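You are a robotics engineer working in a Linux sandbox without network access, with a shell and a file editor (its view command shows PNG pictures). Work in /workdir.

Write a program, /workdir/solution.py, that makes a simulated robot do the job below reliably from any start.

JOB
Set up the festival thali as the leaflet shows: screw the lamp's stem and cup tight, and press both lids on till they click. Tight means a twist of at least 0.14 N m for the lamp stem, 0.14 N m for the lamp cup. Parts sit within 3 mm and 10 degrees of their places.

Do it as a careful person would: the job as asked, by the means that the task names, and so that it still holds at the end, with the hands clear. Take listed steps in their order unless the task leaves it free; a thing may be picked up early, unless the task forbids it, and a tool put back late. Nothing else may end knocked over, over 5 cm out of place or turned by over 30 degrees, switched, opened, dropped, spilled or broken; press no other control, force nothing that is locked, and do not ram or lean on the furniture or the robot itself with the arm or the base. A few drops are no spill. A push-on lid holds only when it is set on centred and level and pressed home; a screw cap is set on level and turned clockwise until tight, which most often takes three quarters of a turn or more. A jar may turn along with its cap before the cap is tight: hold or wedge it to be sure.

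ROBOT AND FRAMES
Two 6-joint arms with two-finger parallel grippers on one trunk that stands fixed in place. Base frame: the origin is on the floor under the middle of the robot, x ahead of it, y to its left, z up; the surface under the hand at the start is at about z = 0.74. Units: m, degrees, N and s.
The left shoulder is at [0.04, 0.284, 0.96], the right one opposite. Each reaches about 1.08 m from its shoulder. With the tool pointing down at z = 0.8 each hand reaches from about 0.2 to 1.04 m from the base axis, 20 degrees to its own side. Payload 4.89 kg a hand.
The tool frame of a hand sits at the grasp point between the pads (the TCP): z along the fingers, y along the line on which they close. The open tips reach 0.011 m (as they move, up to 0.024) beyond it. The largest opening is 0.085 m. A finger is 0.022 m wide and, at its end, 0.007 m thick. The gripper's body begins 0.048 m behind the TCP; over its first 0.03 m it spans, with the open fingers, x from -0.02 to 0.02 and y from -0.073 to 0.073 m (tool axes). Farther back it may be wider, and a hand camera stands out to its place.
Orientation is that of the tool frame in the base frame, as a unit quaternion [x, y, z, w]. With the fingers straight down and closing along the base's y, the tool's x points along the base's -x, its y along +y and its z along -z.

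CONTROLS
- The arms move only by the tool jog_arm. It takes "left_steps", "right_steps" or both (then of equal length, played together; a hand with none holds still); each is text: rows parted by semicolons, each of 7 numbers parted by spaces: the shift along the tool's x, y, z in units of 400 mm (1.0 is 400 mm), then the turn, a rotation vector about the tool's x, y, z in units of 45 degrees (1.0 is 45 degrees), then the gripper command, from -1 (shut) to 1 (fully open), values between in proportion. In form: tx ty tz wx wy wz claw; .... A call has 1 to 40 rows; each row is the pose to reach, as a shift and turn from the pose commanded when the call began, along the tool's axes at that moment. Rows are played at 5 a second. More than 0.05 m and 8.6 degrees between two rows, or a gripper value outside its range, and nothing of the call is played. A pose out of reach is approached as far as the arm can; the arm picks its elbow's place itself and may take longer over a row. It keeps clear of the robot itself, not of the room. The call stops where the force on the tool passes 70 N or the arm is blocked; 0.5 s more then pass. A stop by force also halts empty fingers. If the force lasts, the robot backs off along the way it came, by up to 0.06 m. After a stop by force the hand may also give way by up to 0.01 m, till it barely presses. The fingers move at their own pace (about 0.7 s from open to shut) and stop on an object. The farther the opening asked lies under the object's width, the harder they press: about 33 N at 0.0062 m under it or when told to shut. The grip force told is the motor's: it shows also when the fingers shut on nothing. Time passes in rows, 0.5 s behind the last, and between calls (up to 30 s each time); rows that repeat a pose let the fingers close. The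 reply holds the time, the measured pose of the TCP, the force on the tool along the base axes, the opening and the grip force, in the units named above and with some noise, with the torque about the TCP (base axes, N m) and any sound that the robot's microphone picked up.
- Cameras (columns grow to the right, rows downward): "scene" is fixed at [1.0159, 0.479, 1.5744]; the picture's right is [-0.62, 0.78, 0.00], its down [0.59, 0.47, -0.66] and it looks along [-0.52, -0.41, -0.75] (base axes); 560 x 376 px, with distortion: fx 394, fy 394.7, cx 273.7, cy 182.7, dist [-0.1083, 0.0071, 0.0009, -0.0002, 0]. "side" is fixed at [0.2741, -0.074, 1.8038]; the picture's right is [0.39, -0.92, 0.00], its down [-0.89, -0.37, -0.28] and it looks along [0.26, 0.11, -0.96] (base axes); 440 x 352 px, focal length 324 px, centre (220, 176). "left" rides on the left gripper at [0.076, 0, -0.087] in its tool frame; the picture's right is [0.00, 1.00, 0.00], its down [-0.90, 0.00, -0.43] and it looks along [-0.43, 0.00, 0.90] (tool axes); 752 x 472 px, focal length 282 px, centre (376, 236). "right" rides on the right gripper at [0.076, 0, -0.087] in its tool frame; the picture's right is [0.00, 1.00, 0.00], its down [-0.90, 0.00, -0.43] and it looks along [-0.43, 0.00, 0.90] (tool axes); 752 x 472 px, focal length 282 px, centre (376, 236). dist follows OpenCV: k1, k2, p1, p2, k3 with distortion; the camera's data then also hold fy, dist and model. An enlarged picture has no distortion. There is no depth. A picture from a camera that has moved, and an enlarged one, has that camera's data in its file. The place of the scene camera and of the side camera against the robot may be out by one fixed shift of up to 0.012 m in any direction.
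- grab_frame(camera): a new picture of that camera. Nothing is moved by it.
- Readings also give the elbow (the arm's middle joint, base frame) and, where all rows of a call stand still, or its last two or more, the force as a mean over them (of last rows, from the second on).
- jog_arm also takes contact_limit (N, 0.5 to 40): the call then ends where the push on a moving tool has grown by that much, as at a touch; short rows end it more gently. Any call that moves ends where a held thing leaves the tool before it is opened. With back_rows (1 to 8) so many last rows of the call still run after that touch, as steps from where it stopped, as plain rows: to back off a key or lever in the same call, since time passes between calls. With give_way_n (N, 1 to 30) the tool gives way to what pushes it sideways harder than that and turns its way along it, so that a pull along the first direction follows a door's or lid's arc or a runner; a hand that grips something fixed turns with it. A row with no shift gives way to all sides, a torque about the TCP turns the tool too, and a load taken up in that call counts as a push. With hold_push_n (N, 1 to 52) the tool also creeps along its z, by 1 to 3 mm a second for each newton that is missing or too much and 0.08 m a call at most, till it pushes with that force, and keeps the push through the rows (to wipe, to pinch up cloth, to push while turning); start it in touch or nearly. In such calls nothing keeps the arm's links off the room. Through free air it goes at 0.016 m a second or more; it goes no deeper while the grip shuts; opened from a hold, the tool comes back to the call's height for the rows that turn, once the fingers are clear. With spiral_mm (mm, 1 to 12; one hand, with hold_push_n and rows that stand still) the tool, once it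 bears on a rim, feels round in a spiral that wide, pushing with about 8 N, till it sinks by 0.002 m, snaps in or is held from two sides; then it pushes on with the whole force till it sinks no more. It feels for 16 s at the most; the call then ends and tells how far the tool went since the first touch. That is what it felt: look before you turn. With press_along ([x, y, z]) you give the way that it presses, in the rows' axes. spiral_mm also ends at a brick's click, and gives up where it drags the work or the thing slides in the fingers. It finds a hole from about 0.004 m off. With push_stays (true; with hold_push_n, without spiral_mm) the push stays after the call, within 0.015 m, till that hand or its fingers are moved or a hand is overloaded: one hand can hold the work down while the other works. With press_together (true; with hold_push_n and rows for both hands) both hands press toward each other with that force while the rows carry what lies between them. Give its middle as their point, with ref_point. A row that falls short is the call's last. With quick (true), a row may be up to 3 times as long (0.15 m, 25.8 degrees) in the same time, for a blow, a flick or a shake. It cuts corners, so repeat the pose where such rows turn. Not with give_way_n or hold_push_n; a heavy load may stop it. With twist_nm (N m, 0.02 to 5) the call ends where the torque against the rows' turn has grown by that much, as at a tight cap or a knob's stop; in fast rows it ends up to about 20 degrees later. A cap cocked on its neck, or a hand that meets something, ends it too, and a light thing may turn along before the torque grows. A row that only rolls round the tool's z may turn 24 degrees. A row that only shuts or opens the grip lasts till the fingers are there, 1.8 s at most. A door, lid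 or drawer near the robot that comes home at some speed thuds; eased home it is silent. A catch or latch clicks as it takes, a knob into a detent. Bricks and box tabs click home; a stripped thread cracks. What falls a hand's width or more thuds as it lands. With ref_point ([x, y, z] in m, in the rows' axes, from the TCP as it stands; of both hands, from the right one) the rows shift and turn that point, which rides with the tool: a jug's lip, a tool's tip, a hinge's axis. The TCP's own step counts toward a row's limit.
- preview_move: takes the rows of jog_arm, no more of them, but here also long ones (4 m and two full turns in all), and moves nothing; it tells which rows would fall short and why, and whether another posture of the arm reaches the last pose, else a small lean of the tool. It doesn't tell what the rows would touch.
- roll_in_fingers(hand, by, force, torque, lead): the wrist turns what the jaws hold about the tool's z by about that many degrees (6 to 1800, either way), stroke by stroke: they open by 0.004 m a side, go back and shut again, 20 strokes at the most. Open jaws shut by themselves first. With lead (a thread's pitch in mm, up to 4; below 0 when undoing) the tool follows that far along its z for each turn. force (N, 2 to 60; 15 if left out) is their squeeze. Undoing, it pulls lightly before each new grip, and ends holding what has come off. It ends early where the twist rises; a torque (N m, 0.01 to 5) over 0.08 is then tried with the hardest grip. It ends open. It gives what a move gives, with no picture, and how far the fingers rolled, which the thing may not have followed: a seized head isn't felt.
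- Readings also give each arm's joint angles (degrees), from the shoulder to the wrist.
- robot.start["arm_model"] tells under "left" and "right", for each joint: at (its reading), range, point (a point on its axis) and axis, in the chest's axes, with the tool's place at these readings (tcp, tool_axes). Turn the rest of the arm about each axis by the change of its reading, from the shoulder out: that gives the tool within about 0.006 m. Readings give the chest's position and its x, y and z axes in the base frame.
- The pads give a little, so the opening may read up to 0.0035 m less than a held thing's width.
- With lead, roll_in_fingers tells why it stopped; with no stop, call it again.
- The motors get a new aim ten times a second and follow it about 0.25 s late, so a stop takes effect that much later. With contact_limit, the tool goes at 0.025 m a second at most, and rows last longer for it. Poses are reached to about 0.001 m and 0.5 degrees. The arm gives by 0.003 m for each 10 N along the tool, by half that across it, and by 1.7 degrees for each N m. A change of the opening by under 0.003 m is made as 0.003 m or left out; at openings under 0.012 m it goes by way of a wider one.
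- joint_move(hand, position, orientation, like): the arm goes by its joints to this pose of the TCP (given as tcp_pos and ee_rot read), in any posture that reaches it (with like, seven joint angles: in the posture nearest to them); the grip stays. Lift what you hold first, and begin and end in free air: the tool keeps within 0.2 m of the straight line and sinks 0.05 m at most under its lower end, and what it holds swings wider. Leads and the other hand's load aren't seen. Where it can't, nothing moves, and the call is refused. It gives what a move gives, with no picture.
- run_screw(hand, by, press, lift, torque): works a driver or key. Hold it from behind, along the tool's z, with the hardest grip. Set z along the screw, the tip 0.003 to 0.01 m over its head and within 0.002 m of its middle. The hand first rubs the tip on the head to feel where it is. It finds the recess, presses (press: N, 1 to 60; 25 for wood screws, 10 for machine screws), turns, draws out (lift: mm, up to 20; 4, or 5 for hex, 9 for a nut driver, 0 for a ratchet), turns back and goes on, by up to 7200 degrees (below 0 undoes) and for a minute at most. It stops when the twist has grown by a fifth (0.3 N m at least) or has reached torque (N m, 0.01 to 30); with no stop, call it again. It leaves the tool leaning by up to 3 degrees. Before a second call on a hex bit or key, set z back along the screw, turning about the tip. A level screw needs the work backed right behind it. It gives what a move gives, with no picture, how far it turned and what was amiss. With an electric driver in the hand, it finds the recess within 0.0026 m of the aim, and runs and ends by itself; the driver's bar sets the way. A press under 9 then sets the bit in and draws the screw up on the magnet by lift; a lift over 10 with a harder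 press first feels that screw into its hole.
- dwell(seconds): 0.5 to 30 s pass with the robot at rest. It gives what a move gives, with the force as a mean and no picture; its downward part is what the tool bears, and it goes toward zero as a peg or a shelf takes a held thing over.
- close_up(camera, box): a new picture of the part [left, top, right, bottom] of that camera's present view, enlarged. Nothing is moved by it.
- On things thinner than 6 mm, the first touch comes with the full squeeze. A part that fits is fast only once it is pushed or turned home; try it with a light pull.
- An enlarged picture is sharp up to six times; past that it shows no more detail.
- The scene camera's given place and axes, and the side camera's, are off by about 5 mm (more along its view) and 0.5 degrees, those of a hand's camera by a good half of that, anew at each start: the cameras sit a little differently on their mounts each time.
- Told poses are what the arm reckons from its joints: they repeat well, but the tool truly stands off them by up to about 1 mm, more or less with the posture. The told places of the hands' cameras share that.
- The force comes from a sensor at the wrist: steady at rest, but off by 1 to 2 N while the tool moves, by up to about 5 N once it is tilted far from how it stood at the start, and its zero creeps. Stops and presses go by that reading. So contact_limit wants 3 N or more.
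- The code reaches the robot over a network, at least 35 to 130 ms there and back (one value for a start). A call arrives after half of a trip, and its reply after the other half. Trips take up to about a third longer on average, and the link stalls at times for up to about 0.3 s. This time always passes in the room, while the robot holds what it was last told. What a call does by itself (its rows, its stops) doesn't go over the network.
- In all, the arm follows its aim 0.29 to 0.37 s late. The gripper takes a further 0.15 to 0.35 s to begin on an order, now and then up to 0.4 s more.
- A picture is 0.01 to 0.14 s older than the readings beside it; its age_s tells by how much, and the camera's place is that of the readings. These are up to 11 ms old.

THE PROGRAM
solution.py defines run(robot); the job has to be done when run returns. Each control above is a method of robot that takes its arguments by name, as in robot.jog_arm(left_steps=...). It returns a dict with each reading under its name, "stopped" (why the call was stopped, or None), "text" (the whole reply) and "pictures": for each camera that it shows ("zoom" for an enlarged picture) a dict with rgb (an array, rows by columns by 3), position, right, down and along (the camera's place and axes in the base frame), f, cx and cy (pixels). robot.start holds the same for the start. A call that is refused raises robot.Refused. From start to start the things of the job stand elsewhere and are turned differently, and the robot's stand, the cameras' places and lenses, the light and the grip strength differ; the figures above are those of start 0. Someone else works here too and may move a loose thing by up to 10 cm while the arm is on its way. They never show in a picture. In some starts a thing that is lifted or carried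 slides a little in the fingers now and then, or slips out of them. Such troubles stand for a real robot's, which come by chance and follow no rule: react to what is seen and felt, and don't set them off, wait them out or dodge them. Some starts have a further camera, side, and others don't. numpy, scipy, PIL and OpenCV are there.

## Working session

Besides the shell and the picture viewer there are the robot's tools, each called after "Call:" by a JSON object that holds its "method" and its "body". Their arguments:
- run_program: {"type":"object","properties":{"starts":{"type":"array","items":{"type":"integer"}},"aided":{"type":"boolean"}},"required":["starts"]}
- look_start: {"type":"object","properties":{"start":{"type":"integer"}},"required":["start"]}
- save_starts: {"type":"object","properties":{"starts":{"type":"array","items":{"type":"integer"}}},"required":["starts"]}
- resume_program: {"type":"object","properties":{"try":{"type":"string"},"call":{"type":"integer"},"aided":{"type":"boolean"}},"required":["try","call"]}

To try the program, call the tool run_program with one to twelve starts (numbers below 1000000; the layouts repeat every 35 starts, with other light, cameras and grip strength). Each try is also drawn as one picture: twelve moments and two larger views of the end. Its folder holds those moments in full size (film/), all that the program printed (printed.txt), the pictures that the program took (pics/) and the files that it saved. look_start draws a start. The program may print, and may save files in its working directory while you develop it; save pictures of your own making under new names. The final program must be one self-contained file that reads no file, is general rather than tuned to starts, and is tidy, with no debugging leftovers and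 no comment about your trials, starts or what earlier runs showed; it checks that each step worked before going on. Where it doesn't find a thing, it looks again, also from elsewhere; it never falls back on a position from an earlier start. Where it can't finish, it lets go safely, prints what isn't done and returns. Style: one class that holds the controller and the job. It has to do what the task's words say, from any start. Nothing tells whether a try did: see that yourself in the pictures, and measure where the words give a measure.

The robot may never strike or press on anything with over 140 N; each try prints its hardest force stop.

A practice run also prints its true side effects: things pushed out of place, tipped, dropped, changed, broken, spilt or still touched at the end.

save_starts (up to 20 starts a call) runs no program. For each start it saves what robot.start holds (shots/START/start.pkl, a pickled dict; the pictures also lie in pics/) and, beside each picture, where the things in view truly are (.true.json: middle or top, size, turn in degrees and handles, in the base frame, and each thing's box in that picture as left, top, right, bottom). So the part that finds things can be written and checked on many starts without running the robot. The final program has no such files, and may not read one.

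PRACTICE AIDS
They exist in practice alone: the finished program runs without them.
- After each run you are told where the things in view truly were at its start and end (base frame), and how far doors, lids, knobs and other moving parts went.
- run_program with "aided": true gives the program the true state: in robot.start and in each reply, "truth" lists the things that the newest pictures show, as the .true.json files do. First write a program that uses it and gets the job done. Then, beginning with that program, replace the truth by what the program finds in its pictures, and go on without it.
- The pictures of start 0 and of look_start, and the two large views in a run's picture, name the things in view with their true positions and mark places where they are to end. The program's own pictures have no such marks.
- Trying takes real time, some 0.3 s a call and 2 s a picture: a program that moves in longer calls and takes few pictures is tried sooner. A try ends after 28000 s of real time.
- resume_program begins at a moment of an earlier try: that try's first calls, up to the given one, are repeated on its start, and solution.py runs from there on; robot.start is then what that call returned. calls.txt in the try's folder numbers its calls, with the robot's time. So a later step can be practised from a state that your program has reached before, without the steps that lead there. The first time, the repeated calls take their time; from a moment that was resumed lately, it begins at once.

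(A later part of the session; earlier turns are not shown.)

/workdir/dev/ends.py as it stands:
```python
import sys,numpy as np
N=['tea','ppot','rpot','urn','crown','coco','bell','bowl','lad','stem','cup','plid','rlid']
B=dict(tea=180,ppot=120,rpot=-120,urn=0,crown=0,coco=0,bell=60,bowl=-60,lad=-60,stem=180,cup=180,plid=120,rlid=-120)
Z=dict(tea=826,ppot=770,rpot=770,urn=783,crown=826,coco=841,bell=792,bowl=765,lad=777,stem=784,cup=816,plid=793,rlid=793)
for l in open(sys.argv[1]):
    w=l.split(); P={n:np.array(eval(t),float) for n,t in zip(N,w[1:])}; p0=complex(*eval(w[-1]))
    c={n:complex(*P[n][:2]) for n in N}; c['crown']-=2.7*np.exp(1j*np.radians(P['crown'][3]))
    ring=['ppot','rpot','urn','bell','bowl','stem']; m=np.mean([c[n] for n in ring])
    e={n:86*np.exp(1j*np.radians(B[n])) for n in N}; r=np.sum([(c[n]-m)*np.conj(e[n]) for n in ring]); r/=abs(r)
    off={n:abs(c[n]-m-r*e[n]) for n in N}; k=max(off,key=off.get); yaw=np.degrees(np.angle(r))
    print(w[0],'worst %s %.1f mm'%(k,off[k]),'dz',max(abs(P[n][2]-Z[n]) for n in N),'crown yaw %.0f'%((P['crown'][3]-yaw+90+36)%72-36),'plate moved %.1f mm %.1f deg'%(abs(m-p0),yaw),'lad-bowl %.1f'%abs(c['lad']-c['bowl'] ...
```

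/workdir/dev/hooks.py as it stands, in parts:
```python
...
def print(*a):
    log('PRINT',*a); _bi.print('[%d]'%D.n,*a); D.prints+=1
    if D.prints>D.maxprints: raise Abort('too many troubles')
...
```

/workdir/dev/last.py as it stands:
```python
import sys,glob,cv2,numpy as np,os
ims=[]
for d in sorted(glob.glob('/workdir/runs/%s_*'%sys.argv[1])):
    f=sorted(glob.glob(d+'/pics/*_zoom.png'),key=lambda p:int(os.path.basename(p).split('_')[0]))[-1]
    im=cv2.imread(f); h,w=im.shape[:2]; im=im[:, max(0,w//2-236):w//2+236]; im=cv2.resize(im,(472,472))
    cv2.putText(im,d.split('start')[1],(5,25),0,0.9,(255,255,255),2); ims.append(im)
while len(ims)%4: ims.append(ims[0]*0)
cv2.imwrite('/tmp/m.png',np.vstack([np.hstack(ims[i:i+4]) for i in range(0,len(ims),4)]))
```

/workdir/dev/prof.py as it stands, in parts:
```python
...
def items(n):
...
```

View /tmp/m.png

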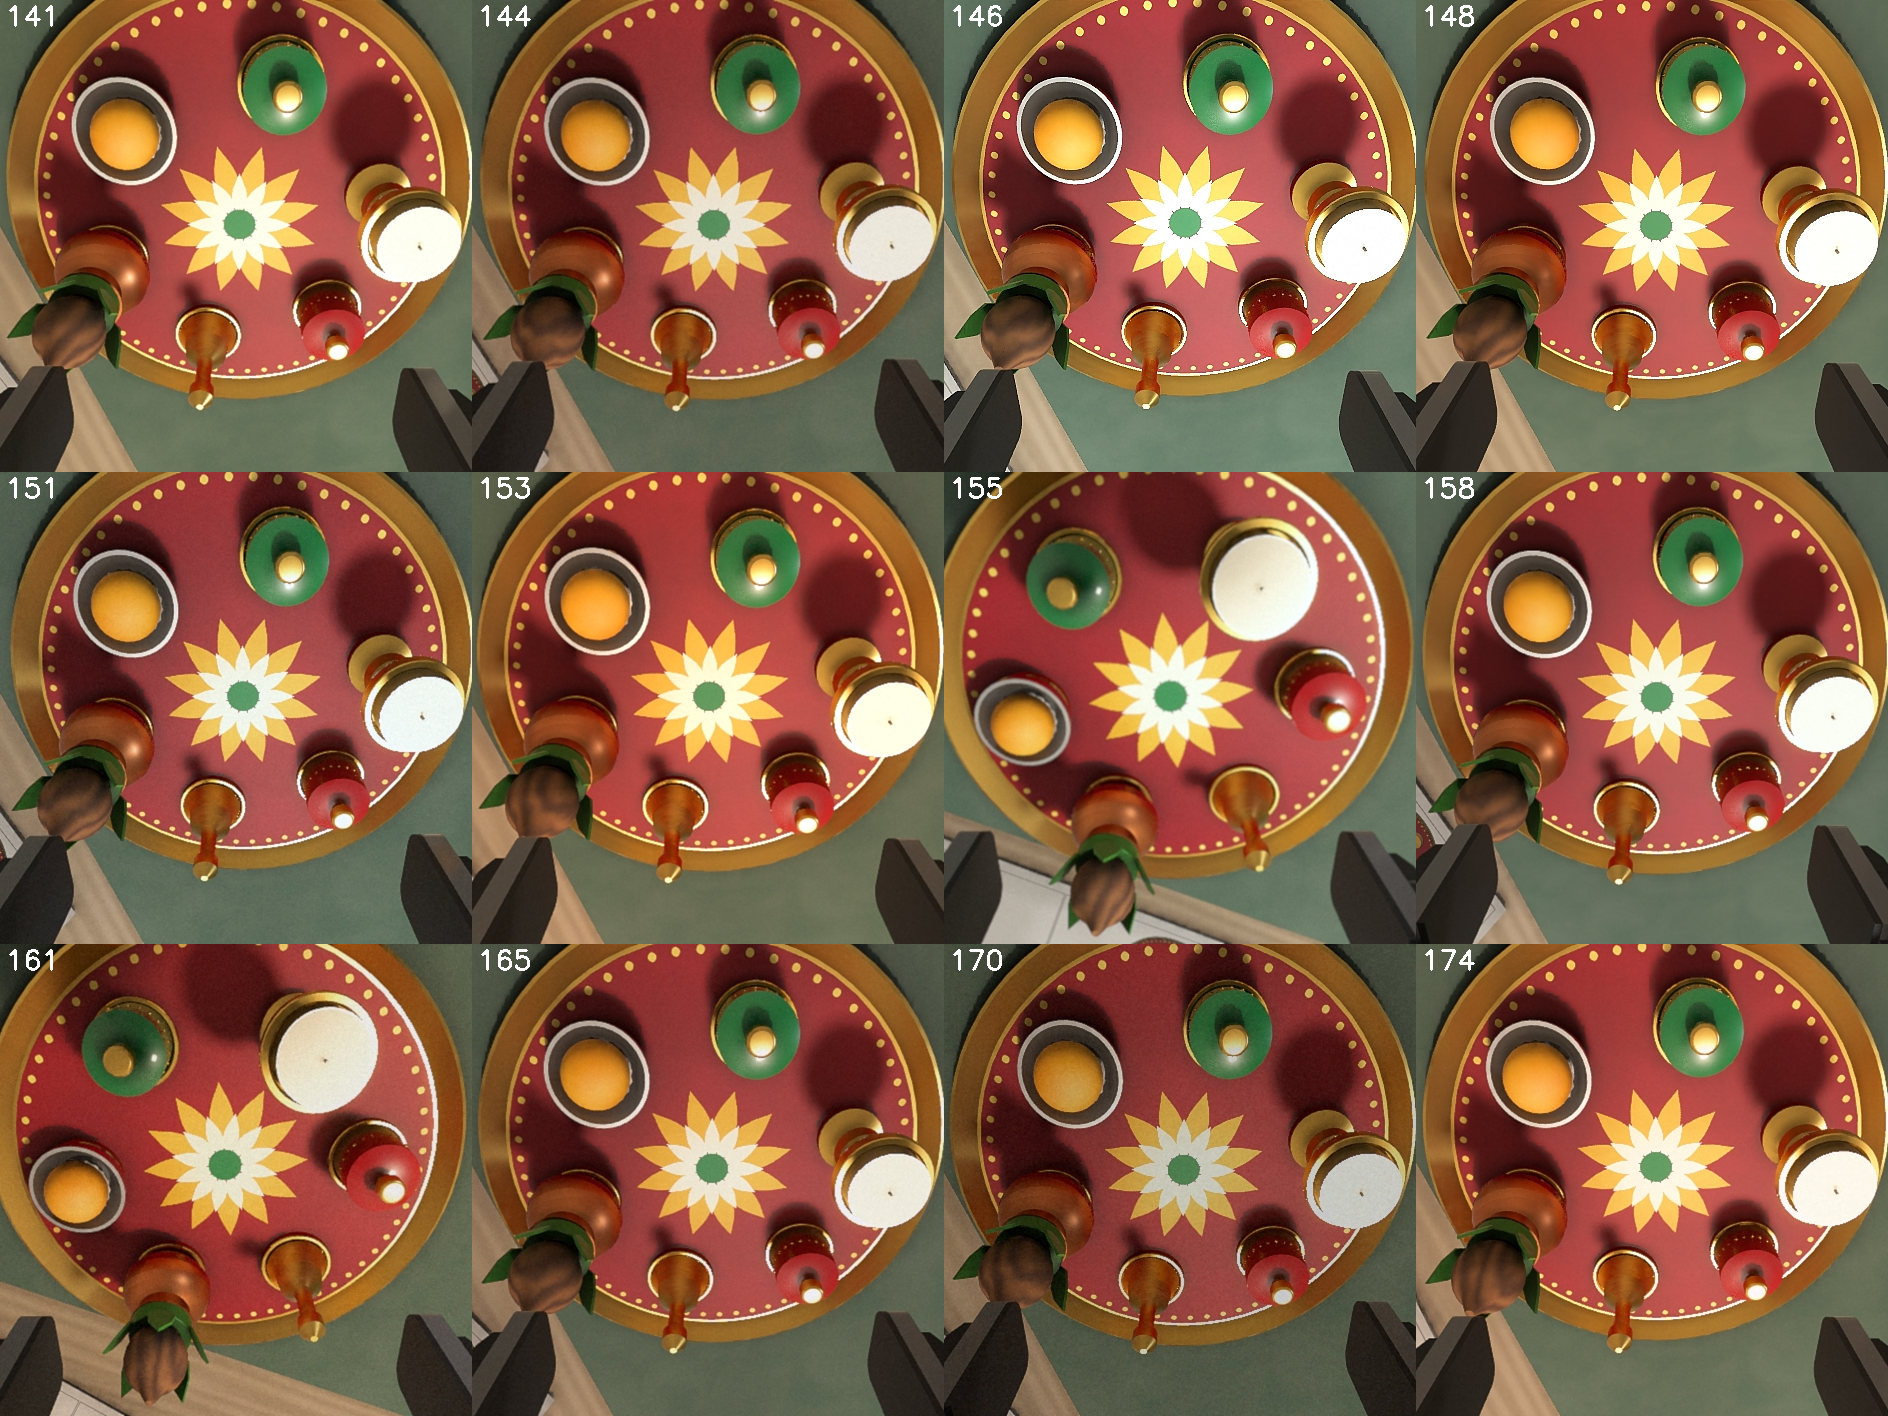

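```bash
cd /workdir; cat dev/vw.py dev/hooks.py; ls -la runs/036_start*/views.pkl runs/03[5-9]*/log.txt 2>/dev/null | head -30; head -12 dev/leaf.py dev/leaf2.py
```

```text
from vis import *
def views(d):
    out=[]
    with open(glob.glob('/workdir/runs/%s*/views.pkl'%d)[0],'rb') as f:
        while True:
            try: out.append(pickle.load(f))
            except EOFError: return out
def mk(d):
    v=SimpleNamespace(**d); v.rgb=np.float32(cv2.imdecode(d['rgb'],1)[...,::-1]); v.inside=np.pad(np.ones_like(v.rgb[6:,6:,0]),3); return v
if __name__=='__main__':
    V=views(sys.argv[1]); ks=[int(k) for k in sys.argv[4:]]
    mont([np.uint8(mk(V[k-1]).rgb) for k in ks],'/tmp/m.png',int(sys.argv[2]),int(sys.argv[3]),['v%d'%k for k in ks])


# ===================== DEV HOOKS =====================
import time as _time, pickle as _pickle, traceback as _tb, builtins as _bi
np.set_printoptions(precision=1,suppress=True,linewidth=200)
TN={'stem':'lamp stem','cup':'lamp cup','bowl':'sweet bowl','rice pot':'rice pot','powder pot':'powder pot','laddoo':'laddoo sweet','rice lid':'rice pot lid','powder lid':'powder pot lid','bell':'hand bell','urn':'copper urn','tea light':'tea light','crown':'leaf crown','coconut':'model coconut'}
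D=SimpleNamespace(truth={},n=0,views=0,T=None,f=None,t0=0,maxcalls=1500,maxprints=8,prints=0)
class Abort(BaseException): pass
def log(*a):
    if D.f is None: D.f=open('log.txt','w')
    _bi.print('%4d %4.0f %4.0f'%(D.n,D.T.readings['clock'] if D.T else 0,_time.process_time()-D.t0),*a,file=D.f,flush=True)
def print(*a):
    log('PRINT',*a); _bi.print('[%d]'%D.n,*a); D.prints+=1
    if D.prints>D.maxprints: raise Abort('too many troubles')
class Spy:
    def __init__(s,r): s.r=r; s.start=r.start; s.Refused=r.Refused
    def __getattr__(s,k):
        f=getattr(s.r,k)
        def g(**kw):
            if D.n>D.maxcalls: raise Abort('too many calls')
            D.n+=1; o=f(**kw)
            for t in o.get('truth') or []: D.truth[t['name']]=t
            if k=='jog_arm':
                h=D.T.hand; opt={a:b for a,b in kw.items() if 'steps' not in a}; tail=o['text'].split('chest axes')[1].split('\n',1)[1:]
                if opt or o['stopped'] or tail: log('    jog',opt,np.array(o[h+'_tcp_pos'])*1e3,'F',o[h+'_wrist_force'],'w',o[h+'_gripper_width'],o[h+'_finger_force'],'|',(o['stopped'] or '')[:90],'|',tail[0][:200].replace('\n',' / ') if tail else '')
            return o
        return g
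def _err(n,pose):
    t=D.truth.get(TN[n]); m=apply(pose,shape_of(n).middle)
    return '%s tilt %.0f'%(m*1e3,tilt_of(pose))+(' err %s true tilt %d'%((m-t['centre'])*1e3,t['tilt']) if t else '')
def _wrapf(name,show):
    f=globals()[name]
    def g(*a,**k):
        r=f(*a,**k); show(r,a,k); return r
    globals()[name]=g
def _nm(sh): return [n for n in JOB if shape_of(n) is sh][0]
def _sight(tag):
    def show(r,a,k):
        n=_nm(a[1]); log('   ',tag,n,'v%d'%D.views,'e%.2f p%.2f ev%.2f'%(r.edges,r.paint,r.evidence),'sure' if r.sure else 'UNSURE',len(r.free),_err(n,r.pose))
    return show
_wrapf('recognise',_sight('rec')); _wrapf('follow',_sight('fol'))
_wrapf('fit_plate',lambda r,a,k:log('    plate',r[0][:3,3]*1e3,'yaw %.2f tilt %.2f s%.2f'%(bearing(r[0][:3,0]),tilt_of(r[0]),r[1])))
_wrapf('solve_mount',lambda r,a,k:log('    mount',r[0][:3,3]*1e3,Rotation.from_matrix(r[0][:3,:3]).as_rotvec(degrees=True).round(2).tolist(),r[1][:3,3]*1e3,'%.5f'%r[2],D.truth.get('thali plate',{}).get('centre')))
_wrapf('fit_outline',lambda r,a,k:log('    outline',r[0][:3,3]*1e3,'%.1f s%.2f'%(bearing(r[0][:3,0]),r[1]),[(D.truth[n]['centre'],D.truth[n]['yaw']) for n in('green project board','thali leaflet') if n in D.truth]))
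def _wrapm(name,after=None,quiet=False):
    f=getattr(Thali,name)
    def g(s,*a,**k):
        if not quiet: log(name,s.hand,*[x for x in a if isinstance(x,(str,tuple))])
        r=f(s,*a,**k)
        if after: after(s,r,a)
        return r
    g.__name__=name; setattr(Thali,name,g)
for _n in 'install survey inspect confirm audit set_aside put_down_here seat press screw let_go_safely search_plate search_namesakes find_fallen find_plate calibrate'.split(): _wrapm(_n)
def _look(s,v,a):
    D.views+=1
    d=dict(vars(v)); d['rgb']=cv2.imencode('.jpg',np.uint8(v.rgb)[...,::-1],[1,97,cv2.IMWRITE_JPEG_SAMPLING_FACTOR,cv2.IMWRITE_JPEG_SAMPLING_FACTOR_444])[1]; d['inside']=None
    d.update(truth=dict(D.truth),call=D.n,hand=s.hand,plate=s.plate,board=s.board,easel=s.easel,loose=dict(s.loose),seated=dict(s.seated),load=s.load and (s.load.name,s.load.pose))
    with open('views.pkl','ab') as f: _pickle.dump(d,f)
_wrapm('look',_look,True)
_wrapm('plan_grip',lambda s,r,a:log('  grip',None if r is None else 'lean %.0f slope %.2f w %.1f open %.0f twist %.0f phi %.0f rest %s'%(angle_between(r[1][:3,2],-UP),r[1][2,1],r[0].width*1e3,r[3]*1e3,posture(s.arm,r[1]).twist,angle_between(r[0].tool[:3,2],-UP),None if r[0].rest is None else round(angle_between(r[0].rest[:,2],UP)))),True)
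_wrapm('close',lambda s,r,a:log('  closed',s.read('gripper_width'),s.read('finger_force'),'for %.1f'%(a[1]*1e3)),True)
_wrapm('sight_load',lambda s,r,a:log('  held',s.load.pose[:3,3]*1e3,'lean %.1f bias %.1f'%(angle_between(s.load.pose[:3,2],-UP),s.load.bias*1e3)),True)
_wrapm('lower',lambda s,r,a:log('  lowered',(s.tool()-a[0])[:3,3]*1e3,r),True)
_wrapm('torque',lambda s,r,a:log('  torque %.3f twist %.0f'%(r,s.twist())),True)
_wrapm('confirm',lambda s,r,a:log('  SEATED',a[0],(inverse(s.home(a[0]))@s.plate@s.seated[a[0]])[:3,3]*1e3,'tilt %.1f'%tilt_of(s.seated[a[0]])),True)
def _dump(s,r=None,a=None):
    with open('states.pkl','ab') as f: _pickle.dump((D.n,{k:v for k,v in vars(s).items() if k not in('robot','readings','troubles')}),f)
for _n in 'confirm prepare take_upright inspect locate'.split(): _wrapm(_n,_dump,True)
def run(robot):
    D.t0=_time.process_time(); spy=Spy(robot)
    if 'RESUME' in globals():
        real=spy.start; spy.start=_pickle.load(open('/workdir/shots/0/start.pkl','rb')); D.T=Thali(spy); D.T.readings=real
        with open('/workdir/runs/%s/states.pkl'%RESUME[0],'rb') as f:
            while True:
                try: n,s=_pickle.load(f)
                except EOFError: break
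                if n<=RESUME[1]: vars(D.T).update(s)
        D.n=RESUME[1]
    else: D.T=Thali(spy)
    try: main(D.T)
    except Abort as e: log('ABORT',e); _bi.print('ABORT',e)
    except Exception: log(_tb.format_exc()); raise
    log('END')
def main(T): T.run()
-rw-r--r-- 1 agent agent   498383 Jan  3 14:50 runs/035_start36/log.txt
-rw-r--r-- 1 agent agent    82715 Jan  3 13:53 runs/035_start42/log.txt
-rw-r--r-- 1 agent agent   116473 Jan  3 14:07 runs/035_start50/log.txt
-rw-r--r-- 1 agent agent   189678 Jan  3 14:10 runs/035_start56/log.txt
-rw-r--r-- 1 agent agent   330961 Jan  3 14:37 runs/035_start63/log.txt
-rw-r--r-- 1 agent agent   265565 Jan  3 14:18 runs/035_start67/log.txt
-rw-r--r-- 1 agent agent   104392 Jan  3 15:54 runs/036_start36/log.txt
-rw-r--r-- 1 agent agent   189379 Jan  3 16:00 runs/036_start42/log.txt
-rw-r--r-- 1 agent agent   124455 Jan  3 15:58 runs/036_start44/log.txt
-rw-r--r-- 1 agent agent   109470 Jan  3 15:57 runs/036_start50/log.txt
-rw-r--r-- 1 agent agent   129737 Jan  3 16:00 runs/036_start52/log.txt
-rw-r--r-- 1 agent agent   181281 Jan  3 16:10 runs/036_start56/log.txt
-rw-r--r-- 1 agent agent   103724 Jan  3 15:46 runs/036_start63/log.txt
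-rw-r--r-- 1 agent agent 30050209 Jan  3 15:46 runs/036_start63/views.pkl
-rw-r--r-- 1 agent agent   152725 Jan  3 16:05 runs/036_start67/log.txt
-rw-r--r-- 1 agent agent     5143 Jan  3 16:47 runs/037_start50/log.txt
-rw-r--r-- 1 agent agent    19521 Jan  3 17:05 runs/038_start50/log.txt
-rw-r--r-- 1 agent agent     9276 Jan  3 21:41 runs/039_start56/log.txt
==> dev/leaf.py <==
from vis import *
import vis
C=pickle.load(open('/workdir/dev/corr.pkl','rb'))
from fitall import truth_of,locate
from scipy.optimize import minimize
V=[]
for d in dirs():
    D=load(d)
    for k in('near_','far_'):
        p=D.get(k+'leaf crown'); t=truth_of(p,'crown',D); c=np.array(t['centre']); v=mkview(p,C[d,p['hand']])
        pose,fi=locate(v,'crown',c); V.append((focus(v,c,.04,.00015),pose,t['tilt']))
pickle.dump([(v,p) for v,p,t in V],open('/tmp/crown.pkl','wb'))

==> dev/leaf2.py <==
import vis
from vis import *
from scipy.optimize import minimize
V=pickle.load(open('/tmp/crown.pkl','rb'))
V=[(focus(v,apply(p,[0,0,.02]),.038,.00025),p) for v,p in V]
def setp(x):
    vis.LEAF_ROOT=(x[0],x[1]); vis.LEAF_LEAN=x[2]; vis.LEAF_THICKNESS=x[3]
    vis.LEAF_WIDTHS=[(0,x[4]),(x[5],x[6]),(x[7],x[8]),(x[9],.2)]
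    vis.OUTLINES['crown']=f"leaf 0,0 {x[10]},0 {x[11]},1.2 {x[11]},{x[12]} {x[13]},{x[12]} {x[13]},{x[14]} {x[15]},{x[14]} {x[16]},{x[14]-1.2} {x[16]},{x[17]} 0,{x[17]}"
    vis.shape_of.cache_clear(); return vis.shape_of('crown')
x=np.array([17,16,24,1.5,4,9,7.5,21,5,29.5,10.9,11.9,8.5,17.7,19,12.2,11.3,10.1])
def score(x,sp):
```

```bash
cd /workdir && for d in runs/028_start5[358] runs/036_start63; do echo == $d; awk '/install .* bowl/{exit} /^ *[0-9]+ +[0-9]+ +[0-9]+ +(seat|screw|confirm|plate|held|lowered|mount|SEATED)/' $d/log.txt | tail -22 | cut -c1-130; done; echo; awk '/screw/{f=1} f{print} /confirm/{if(f)exit}' runs/028_start53/log.txt | cut -c1-170 | head -50
```

```text
== runs/028_start53
  32   58    4     plate [634.5  20.1 749.2] yaw 0.08 tilt 0.20 s0.68
  32   58    4     mount [ 0.3  2.4 -4.4] [0.04, -0.04, 0.29] [634.3  20.9 754.1] 0.00062 [0.635, 0.02, 0.757]
  84  174   80   held [-21.8  -0.1  30. ] lean 59.0 bias 0.0
  89  185   81   held [-21.9   0.1  29.7] lean 59.1 bias 0.0
 110  220   82   held [ 0.3  0.1 46.8] lean 0.3 bias 0.4
 110  220   82 seat left
 118  246   83   held [ 0.   0.  47.2] lean 0.3 bias 0.4
 119  246   84     plate [634.3  20.3 753.7] yaw 0.02 tilt 0.00 s0.71
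 123  255   84   lowered [ 0.3 -0.1 -1.3] True
 123  255   84 screw left
 162  347   84 confirm left stem
 166  354   84     plate [634.2  20.4 753.8] yaw 0.00 tilt 0.00 s0.76
 166  354   85   SEATED stem [ 0.1  0.4 -0.2] tilt 0.0
 183  381   86   held [-0.   0.3 31.1] lean 1.3 bias -0.3
 183  381   86 seat left
 189  398   87   held [-0.4  0.2 31.8] lean 1.3 bias -0.3
 190  398   87     plate [634.1  20.6 753.6] yaw 0.03 tilt 0.00 s0.69
 194  406   87   lowered [ 0.2  0.4 -1.6] True
 194  406   87 screw left
 243  510   88 confirm left cup
 247  516   88     plate [633.9  21.  753.9] yaw -0.23 tilt 0.00 s0.76
 247  516   89   SEATED cup [ 0.1  0.4 -0.4] tilt 0.0
== runs/028_start55
  32   58    4     plate [579.5 119.1 757.7] yaw -0.04 tilt 0.21 s0.87
  32   58    4     mount [ 3.1 -0.1  5.5] [-0.21, 0.19, -0.05] [584.3 120.6 753.4] 0.00037 [0.585, 0.12, 0.757]
  85  170   74   held [22.7 -0.1 33.9] lean 50.0 bias -1.2
  91  183   75   held [21.9  0.  35.1] lean 48.3 bias -1.2
 112  217   77   held [-0.   0.2 46.2] lean 0.9 bias -0.0
 112  217   77 seat left
 120  243   77   held [-0.   0.1 46.2] lean 0.9 bias -0.0
 121  243   78     plate [584.7 120.  755.4] yaw 0.15 tilt 0.00 s0.45
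 125  252   78   lowered [-0.3 -0.5 -0.8] True
 125  252   78 screw left
 177  366   78 confirm left stem
 181  372   78     plate [584.1 119.5 755.6] yaw 0.39 tilt 0.00 s0.63
 181  372   79   SEATED stem [-0.1  0.2  0.5] tilt 0.0
 196  398   81   held [ 0.  -0.1 30.1] lean 1.3 bias -1.1
 196  398   81 seat left
 204  426   81   held [ 0.2 -0.1 30. ] lean 0.2 bias -1.1
 205  426   82     plate [584.5 119.7 755.2] yaw 0.47 tilt 0.00 s0.48
 209  434   82   lowered [0.2 0.3 0.6] True
 209  434   82 screw left
 259  536   82 confirm left cup
 263  543   83     plate [584.4 119.8 755.5] yaw 0.31 tilt 0.00 s0.58
 263  543   83   SEATED cup [ 0.4  0.7 -0.3] tilt 2.4
== runs/028_start58
  32   57    4     plate [683.7 -29.9 754.9] yaw 0.26 tilt 0.40 s0.59
  32   57    4     mount [0.5 0.3 0.8] [0.11, 0.14, 0.39] [685.  -29.4 754.2] 0.00096 [0.685, -0.03, 0.757]
  84  177   83   held [22.2 -0.5 33.6] lean 50.0 bias -1.8
  91  189   84   held [21.9 -0.2 34.4] lean 50.0 bias -1.8
 112  222   85   held [-0.5  0.1 47.1] lean 0.6 bias -1.4
 112  222   85 seat left
 117  237   86   held [-0.5  0.2 46.8] lean 0.6 bias -1.4
 118  237   86     plate [685.4 -29.4 755.2] yaw 0.26 tilt 0.00 s0.74
 122  245   86   lowered [-0.   0.4 -0.1] True
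 122  245   86 screw left
 171  347   87 confirm left stem
 175  354   87     plate [685.3 -29.1 755.6] yaw 0.22 tilt 0.00 s0.76
 175  354   88   SEATED stem [0.  0.1 0.5] tilt 0.0
 192  380   90   held [ 0.2  0.1 31.1] lean 1.0 bias -0.2
 192  380   90 seat left
 200  407   90   held [ 0.1  0.2 31.1] lean 1.0 bias -0.2
 201  407   91     plate [685.5 -29.3 755.2] yaw 0.22 tilt 0.00 s0.71
 205  415   91   lowered [-0.4  0.3 -0.6] True
 205  415   91 screw left
 252  517   91 confirm left cup
 256  524   91     plate [685.  -29.1 755.8] yaw 0.09 tilt 0.00 s0.75
 256  524   92   SEATED cup [0.  0.5 0.1] tilt 2.0
== runs/036_start63
 127  224   62     plate [585.1  70.1 755.4] yaw -0.26 tilt 0.00 s0.71
 142  250   65   held [ 0.2  0.2 47. ] lean 0.6 bias -1.1
 143  250   65     plate [584.6  69.5 754.8] yaw -0.33 tilt 0.00 s0.72
 143  250   65 screw left
 186  343   65 confirm left stem
 190  349   66     plate [584.5  69.6 755.1] yaw -0.31 tilt 0.00 s0.72
 190  349   67   SEATED stem [0.  0.2 0.3] tilt 0.0
 207  376   69   held [-2.9  0.4 27.4] lean 10.3 bias 0.0
 210  382   70   held [-2.9  0.3 27.4] lean 10.7 bias 0.0
 230  412   71   held [ 0.3  0.4 30.6] lean 0.5 bias -1.1
 230  412   71 seat left
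 244  442   73     plate [585.   70.1 755.3] yaw -0.28 tilt 0.00 s0.73
 259  466   76   held [-0.3  0.1 30.5] lean 0.0 bias -0.6
 260  466   76     plate [584.2  69.6 754.2] yaw -0.35 tilt 0.00 s0.69
 260  466   76 seat left
 264  475   77   held [-1.  -0.1 31. ] lean 1.5 bias -0.6
 265  475   77     plate [584.6  69.5 754.9] yaw -0.25 tilt 0.00 s0.66
 269  482   77   lowered [-0.   0.2 -0.7] True
 269  482   77 screw left
 319  586   77 confirm left cup
 323  592   78     plate [584.1  69.1 755.2] yaw -0.52 tilt 0.00 s0.73
 323  592   79   SEATED cup [0.  0.2 0. ] tilt 0.0

 123  255   84 screw left
 127  261   84   torque 0.020 twist -168
 128  263   84   closed 0.0277 28.1 for 27.7
 129  263   84     jog {'twist_nm': 0.1} [548.6  20.2 803. ] F [0.2, 0.3, -0.2] w 0.0277 27.6 |  | 
 132  278   84   torque 0.030 twist -168
 133  280   84   closed 0.0281 27.4 for 27.7
 134  280   84     jog {'twist_nm': 0.1} [548.6  20.3 802.4] F [0.3, 0.4, 0.0] w 0.0277 28.0 |  | 
 140  298   84   torque 0.030 twist -168
 141  300   84   closed 0.0277 27.7 for 27.7
 142  300   84     jog {'twist_nm': 0.1} [548.6  20.1 800.8] F [0.0, 0.2, -0.1] w 0.0277 27.6 |  | 
 146  313   84   torque 0.015 twist -168
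 147  315   84   closed 0.0277 27.8 for 27.7
 148  315   84     jog {'twist_nm': 0.1} [548.8  20.1 800.1] F [-0.1, 0.0, -0.3] w 0.0277 27.7 |  | 
 151  328   84   torque 0.050 twist -168
 152  330   84   closed 0.0281 27.4 for 27.7
 153  330   84     jog {'twist_nm': 0.1} [548.8  20.2 799.6] F [0.0, 0.8, -0.5] w 0.0281 27.4 | stopped in row 23 (left hand): the torque grew by the amount asked; the co
 155  338   84   torque 0.220 twist 78
 157  340   84   torque 0.245 twist 81
 159  342   84   torque 0.275 twist 84
 162  347   84 confirm left stem
```

```bash
cd /workdir && cat > /tmp/dr.py <<'E'
import re,glob,numpy as np
for f in sorted(glob.glob('/workdir/runs/02[58]*/log.txt')+glob.glob('/workdir/runs/036*/log.txt')):
    last=None;ev=[];out=[];go=0;first=None
    for l in open(f):
        if ' mount [' in l: go+=1
        m=re.search(r' (screw|press|install \w+ [\w ]+)',l)
        if m: ev.append(m.group(1).replace('install ','').replace('left ','').replace('right ',''))
        m=re.search(r'  plate \[ *([-\d.]+) +([-\d.]+)',l)
        if m and go>=2:
            p=np.array([float(m.group(1)),float(m.group(2))])
            if first is None: first=p
            if last is not None and np.linalg.norm(p-last)>1.3: out.append('%s%s'%(ev[-2:],(p-last).round(1)))
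            last=p
    print(f.split('/')[3],(last-first).round(1),*out[:4])
E
python3 /tmp/dr.py | cut -c1-200
```

```text
025_start36 [-0.5 -0.9]
025_start39 [ 0.5 -0.2] ['press', 'powder lid'][-1.6  1.8]
025_start40 [-0.1 -0.1]
025_start41 [-1.6 -1.7]
025_start42 [-4.3  1.4] ['bowl', 'rice pot'][-3.9  0.7]
025_start43 [-1.1  0.1]
025_start46 [-1.7  0.3] ['stem', 'screw'][-1.3 -0.2]
025_start47 [-1.1 -0.8]
025_start49 [-1.3  0. ]
025_start50 [-0.5  0.8]
025_start51 [-1.5  0.3]
025_start52 [-0.2  0.2]
028_start35 [ 0.  -0.8] ['press', 'powder lid'][-0.6  1.5] ['tea light', 'crown'][0.4 1.4]
028_start53 [-0.5  1.2] ['urn', 'tea light'][-0.7 -1.1] ['tea light', 'crown'][1.3 0.1]
028_start55 [-1.9  0.3] ['bowl', 'rice pot'][-1.3  0.4] ['tea light', 'crown'][ 1.3 -0.8] ['crown', 'coconut'][-0.6  1.2]
028_start57 [-0.4 -0.9] ['press', 'powder lid'][-1.3  1.2] ['press', 'bell'][ 1.3 -0.6] ['urn', 'tea light'][-1.6  0.6]
028_start58 [-0.4 -0.1] ['screw', 'bowl'][ 0.5 -1.3]
028_start59 [ 0.6 -1.5]
028_start60 [-1.6 -0.2]
028_start61 [-1.6  0.3] ['bowl', 'rice pot'][-1.5  0.4]
028_start64 [-0.2 -1.9]
028_start65 [-0.5  0.7]
028_start68 [-0.8  0.6]
028_start91 [-0.2  0.8]
036_start36 [-4.3  0.5] ['rice pot', 'rice pot'][-0.3 -1.3] ['rice pot', 'rice pot'][-2.   0.5]
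036_start42 [-0.7  0.9] ['rice pot', 'rice pot'][0.1 1.8] ['rice pot', 'rice pot'][-0.8 -1.5]
036_start44 [0.2 0.5]
036_start50 [-1.1  0.2] ['powder pot', 'laddoo'][-0.1 -1.3]
036_start52 [-1.1  0. ]
036_start56 [0.4 0.1] ['powder pot', 'powder pot'][-0.5 -1.2] ['powder pot', 'powder pot'][0.6 1.6] ['powder lid', 'powder lid'][-0.5  1.4]
036_start63 [-1.3  1.7] ['rice pot', 'rice pot'][0.5 2.4]
036_start67 [-1.  -0.1]
```

```bash
cd /workdir && awk '/confirm .* bowl/{f=1} f{print} /install .* powder pot/{if(f)exit}' runs/025_start42/log.txt | cut -c1-190 | head -60; echo; awk '/install .* rice pot/{f=1} f{print} /install .* powder pot/{if(f)exit}' runs/036_start36/log.txt | grep -v " rec \| fol " | cut -c1-170 | tail -32
```

```text
 290  594   74 confirm left bowl
 294  600   74     plate [633.6  19.2 753.3] yaw 0.17 tilt 0.00 s0.72
 294  600   74     fol bowl v75 e0.57 p1.80 ev1.73 sure 3 [676.8 -55.2 765.5] tilt 0 err [-0.2 -0.2  0.5] true tilt 0
 294  600   75     rec bowl v75 e0.55 p1.79 ev1.78 sure 4 [676.9 -55.3 765.3] tilt 0 err [-0.1 -0.3  0.3] true tilt 0
 294  600   75   SEATED bowl [ 0.1 -0.   1. ] tilt 0.0
 294  600   75 install left rice pot
 294  600   75 survey left left
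 296  605   75 inspect left rice pot
 300  613   76     rec rice pot v78 e0.61 p1.27 ev0.94 sure 6 [444.8 343.8 759.7] tilt 15 err [-0.2 -0.2 -0.3] true tilt 15
 300  613   76   grip lean 15 slope 0.00 w 39.6 open 58 twist 7 phi 0 rest None
 305  620   76     fol rice pot v79 e0.66 p1.22 ev1.09 sure 3 [444.6 343.7 759.8] tilt 15 err [-0.4 -0.3 -0.2] true tilt 15
 306  620   76     jog {'contact_limit': 5} [440.5 343.6 776.1] F [0.5, -0.4, 0.7] w 0.0572 0.0 |  | 
 310  629   76   closed 0.0396 36.1 for 39.6
 311  629   76     fol rice pot v80 e0.66 p0.80 ev0.88 sure 3 [444.8 343.5 759.7] tilt 15 err [-0.2 -0.5 -0.3] true tilt 15
 311  629   76   held [ 0.2 -0.  32.5] lean 0.3 bias 0.1
 311  629   76 seat left
 312  629   77     jog {'contact_limit': 6.490089131791673} [477.9 319.3 799.4] F [0.1, -0.6, -0.2] w 0.0393 35.6 |  | 
 313  633   77     jog {'contact_limit': 6.490089131791673} [540.  279.3 798.1] F [-0.3, -1.0, 0.0] w 0.0393 36.2 |  | 
 314  637   77     jog {'contact_limit': 6.490089131791673} [602.2 240.3 798.7] F [-0.4, -0.6, -0.6] w 0.0393 35.8 |  | 
 315  641   77     jog {'contact_limit': 6.490089131791673} [664.7 199.5 798.4] F [-0.1, -0.6, -0.3] w 0.0393 35.6 |  | 
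 316  645   77     jog {'contact_limit': 6.490089131791673} [644.5 129.3 807.7] F [0.1, -0.3, -0.4] w 0.0393 35.8 |  | 
 317  649   77     jog {'contact_limit': 6.490089131791673} [623.4  58.4 803.1] F [-0.5, -0.7, -0.7] w 0.0393 36.0 |  | 
 318  653   77     jog {'contact_limit': 6.490089131791673} [603.8 -13.  801. ] F [-0.1, -1.2, -0.6] w 0.0393 35.5 |  | 
 319  657   77     jog {'contact_limit': 6.490089131791673} [590.7 -55.5 805.3] F [-0.2, -0.9, -0.5] w 0.0393 35.8 |  | 
 320  660   77     fol rice pot v81 e0.71 p0.84 ev0.99 sure 3 [590.  -55.2 787.4] tilt 0 err [-0.  -0.2 -0.6] true tilt 1
 320  660   77   held [ 0.7  0.2 34. ] lean 0.3 bias 0.1
 321  660   78     plate [633.3  19.6 753. ] yaw 0.17 tilt 0.00 s0.56
 325  664   78     jog {'contact_limit': 4} [591.4 -55.  790.8] F [0.4, -1.0, 0.6] w 0.0393 35.5 | stopped in row 15 (left hand): the force on the tool changed by as much as was asked; the  
 326  668   78     jog {'hold_push_n': 8, 'spiral_mm': 3} [585.6 -52.5 786.9] F [-1.0, -5.8, 5.9] w 0.0393 35.7 |  | 
 326  685   78   lowered [-5.6  2.9 -0.1] True
 329  691   78 confirm left rice pot
 333  698   78     plate [629.4  20.3 753.5] yaw -1.25 tilt 0.00 s0.63
 333  698   79     fol rice pot v84 e0.66 p0.82 ev0.93 sure 3 [585.  -52.4 770. ] tilt 0 err [-0.  -0.4  0. ] true tilt 0
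 333  698   79     rec rice pot v84 e0.63 p0.80 ev0.97 sure 4 [585.  -52.5 769.9] tilt 0 err [-0.  -0.5 -0.1] true tilt 0
 333  698   79   SEATED rice pot [-0.7  0.1  0.5] tilt 0.0
 333  698   79 install left powder pot

 409  819  216     jog {'contact_limit': 6.427169136237037} [646.3 144.7 800.4] F [-0.4, 0.3, -0.2] w 0.0396 31.6 |  | 
 410  823  216     jog {'contact_limit': 6.427169136237037} [607.   83.3 815.9] F [-0.4, -0.2, 0.0] w 0.0396 31.7 |  | 
 410  827  216 INJECT rice pot [ 69.7 113.   28.6]
 413  832  216 PRINT rice pot: it slipped out of the fingers
 413  832  216 let_go_safely left
 415  835  216 find_fallen left rice pot
 415  835  216 inspect left rice pot
 419  841  218 audit left
 423  849  218     plate [532.4 -29.6 753.5] yaw -0.04 tilt 0.00 s0.73
 423  849  219 install left rice pot
 423  849  219 survey left left
 425  854  219 inspect left rice pot
 429  862  221   grip lean 28 slope 0.00 w 39.6 open 58 twist -87 phi 0 rest None
 436  873  221     jog {'contact_limit': 5} [594.4  69.2 790.6] F [0.8, -1.2, 3.6] w 0.0572 0.0 |  | 
 440  880  221   closed 0.04 31.4 for 39.6
 441  880  221   held [ 0.2  0.2 32.8] lean 0.2 bias -0.0
 442  880  221     plate [532.8 -28.6 753.2] yaw -0.18 tilt 0.00 s0.85
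 442  880  221 seat left
 443  880  222     jog {'contact_limit': 7.750711459213574} [578.3  42.2 815.8] F [1.1, -0.1, 2.1] w 0.04 31.5 |  | 
 444  884  222     jog {'contact_limit': 7.750711459213574} [550.1  -3.4 805.9] F [0.3, -0.3, 1.9] w 0.04 31.9 |  | 
 445  887  222     jog {'contact_limit': 7.750711459213574} [523.1 -49.  807.7] F [0.5, 0.0, 0.7] w 0.04 31.5 |  | 
 446  890  222     jog {'contact_limit': 7.750711459213574} [494.5 -93.8 806.6] F [0.3, 0.0, 0.3] w 0.04 31.8 |  | 
 447  893  222     jog {'contact_limit': 7.750711459213574} [ 489.4 -103.3  805.3] F [0.1, -0.1, 0.6] w 0.04 32.3 |  | 
 448  895  222   held [-0.1 -0.1 33. ] lean 0.2 bias -0.0
 449  895  222     plate [532.5 -29.9 753. ] yaw -0.05 tilt 0.00 s0.75
 453  899  222     jog {'contact_limit': 4} [ 489.7 -104.3  790. ] F [-0.1, 0.7, 0.5] w 0.04 32.4 | stopped in row 14 (left hand): the force on the tool changed by as muc
 454  902  222     jog {'hold_push_n': 8, 'spiral_mm': 3} [ 487.6 -102.4  785.8] F [-2.6, 0.1, 1.5] w 0.04 31.5 | stopped in row 3 (left hand): it sank and bears again, o
 454  909  222   lowered [-1.7  1.8 -0.2] True
 457  914  222 confirm left rice pot
 461  920  223     plate [530.5 -29.4 753.2] yaw -0.71 tilt 0.00 s0.82
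 461  920  225   SEATED rice pot [-0.2  0.9  0.1] tilt 0.0
 461  920  225 install left powder pot
```

```bash
cd /workdir && cat > /tmp/sp.py <<'E'
import re,glob,numpy as np,collections
S=collections.defaultdict(list)
for f in sorted(glob.glob('/workdir/runs/02[58]*/log.txt')+glob.glob('/workdir/runs/03[56]*/log.txt')):
    name=None;sp=0;err=None
    for l in open(f):
        m=re.search(r' install \w+ ([\w ]+)',l)
        if m: name=m.group(1)
        m=re.search(r' fol .* err \[([^\]]+)\]',l)
        if m: err=np.array(m.group(1).split(),float)
        m=re.search(r' held \[([^\]]+)\] lean ([\d.]+) bias ([-\d.]+)',l)
        if m: held=(np.array(m.group(1).split(),float),float(m.group(2)),float(m.group(3)))
        if 'spiral_mm' in l: sp=1
        m=re.search(r' lowered \[([^\]]+)\] (\w+)',l)
        if m: S[name].append((sp,np.array(m.group(1).split(),float),m.group(2),err,held,f.split('/')[3])); sp=0
np.set_printoptions(precision=1,suppress=True)
for n,v in S.items():
    E=np.array([x[3] for x in v]); print(n,len(v),'spirals',sum(x[0] for x in v),'fails',sum(x[2]=='False' for x in v),'err mean',E.mean(0),'sd',E.std(0),'spiral move',np.mean([x[1] for x in v if x[0]] or [np.zeros(3)],0))
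for x in S['rice pot']:
    if x[0]: print(x)
E
python3 /tmp/sp.py | cut -c1-220; grep -c "" runs/040*/calls.txt | head -3
```

```text
stem 35 spirals 0 fails 0 err mean [ 0.  -0.1 -1.1] sd [0.4 0.4 0.8] spiral move [0. 0. 0.]
cup 37 spirals 1 fails 0 err mean [ 0.3 -0.1 -1. ] sd [0.5 0.3 0.7] spiral move [-1.5  0.9 -0.3]
bowl 36 spirals 4 fails 0 err mean [-0.  -0.1 -0.4] sd [0.5 0.4 0.7] spiral move [-2.4 -0.  -2. ]
rice pot 37 spirals 11 fails 0 err mean [-0.3  0.2 -0.3] sd [0.4 0.4 0.7] spiral move [-2.3  1.7  0.2]
powder pot 35 spirals 2 fails 0 err mean [ 0.1  0.1 -0.7] sd [0.7 0.5 0.9] spiral move [ 0.  -0.3 -0. ]
laddoo 37 spirals 0 fails 4 err mean [-0.   0.1 -0.1] sd [0.6 0.4 0.9] spiral move [0. 0. 0.]
rice lid 32 spirals 0 fails 0 err mean [ 0.2  0.1 -0.6] sd [0.5 0.5 0.9] spiral move [0. 0. 0.]
powder lid 29 spirals 0 fails 0 err mean [-0.1  0.  -0.4] sd [0.5 0.4 0.7] spiral move [0. 0. 0.]
bell 28 spirals 4 fails 0 err mean [-0.1 -0.  -0.3] sd [0.6 0.5 1. ] spiral move [ 0.6 -0.5 -1.8]
urn 29 spirals 9 fails 0 err mean [-0.2  0.  -0.5] sd [0.4 0.5 0.8] spiral move [-1.2 -1.7  0.4]
tea light 29 spirals 0 fails 0 err mean [ 0.3  0.2 -0.8] sd [0.6 0.4 0.8] spiral move [0. 0. 0.]
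crown 28 spirals 0 fails 0 err mean [-0.3 -0.7 -1.8] sd [2.  1.9 0.8] spiral move [0. 0. 0.]
coconut 26 spirals 0 fails 0 err mean [ 0.3  0.2 -1.4] sd [0.5 0.5 0.7] spiral move [0. 0. 0.]
(1, array([-5.6,  2.9, -0.1]), 'True', array([-0. , -0.2, -0.6]), (array([ 0.7,  0.2, 34. ]), 0.3, 0.1), '025_start42')
(1, array([-1.6,  1. ,  0.2]), 'True', array([-0.3, -0. ,  0.4]), (array([-0. ,  0.2, 32.4]), 0.2, -0.4), '025_start49')
(1, array([-2. ,  0.6,  0.9]), 'True', array([-0.5, -0.6,  1.1]), (array([ 0. , -0.2, 32. ]), 0.2, -0.8), '028_start55')
(1, array([-3. ,  2.1,  0.4]), 'True', array([-0.7,  0.2, -0.9]), (array([ 0.2, -0.1, 32.2]), 0.5, -0.2), '028_start61')
(1, array([ 2.2,  2.5, -0.4]), 'True', array([-0.2,  0.6,  0.2]), (array([ 0.1, -0.2, 33. ]), 0.1, -0.0), '035_start36')
(1, array([-7.9,  4.5,  0.3]), 'True', array([-0.3,  0.1, -0.8]), (array([ 0.8,  0.1, 33.2]), 0.1, -0.8), '035_start42')
(1, array([-1.4, -0.2, -0.8]), 'True', array([ 0.5, -0.5, -0.4]), (array([-0.1,  0. , 32.2]), 0.3, 0.4), '035_start56')
(1, array([-1.7,  1.8, -0.2]), 'True', array([-0.5,  0.6, -0.7]), (array([-0.1, -0.1, 33. ]), 0.2, -0.0), '036_start36')
(1, array([-1.9,  0.1,  0.6]), 'True', array([-0.4,  0.4, -0.6]), (array([ 0.9, -0.1, 33.4]), 0.4, -0.7), '036_start50')
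(1, array([-2.2,  0.7,  0.8]), 'True', array([-0.5,  0.3, -0.7]), (array([ 0.8,  0.4, 32.1]), 0.4, -0.8), '036_start52')
(1, array([-0.2,  2.7,  0.1]), 'True', array([-0.6,  0.5,  0.8]), (array([ 0.3,  0.4, 33.2]), 0.2, -0.1), '036_start63')
runs/040_start141/calls.txt:696
runs/040_start144/calls.txt:713
runs/040_start146/calls.txt:691
```

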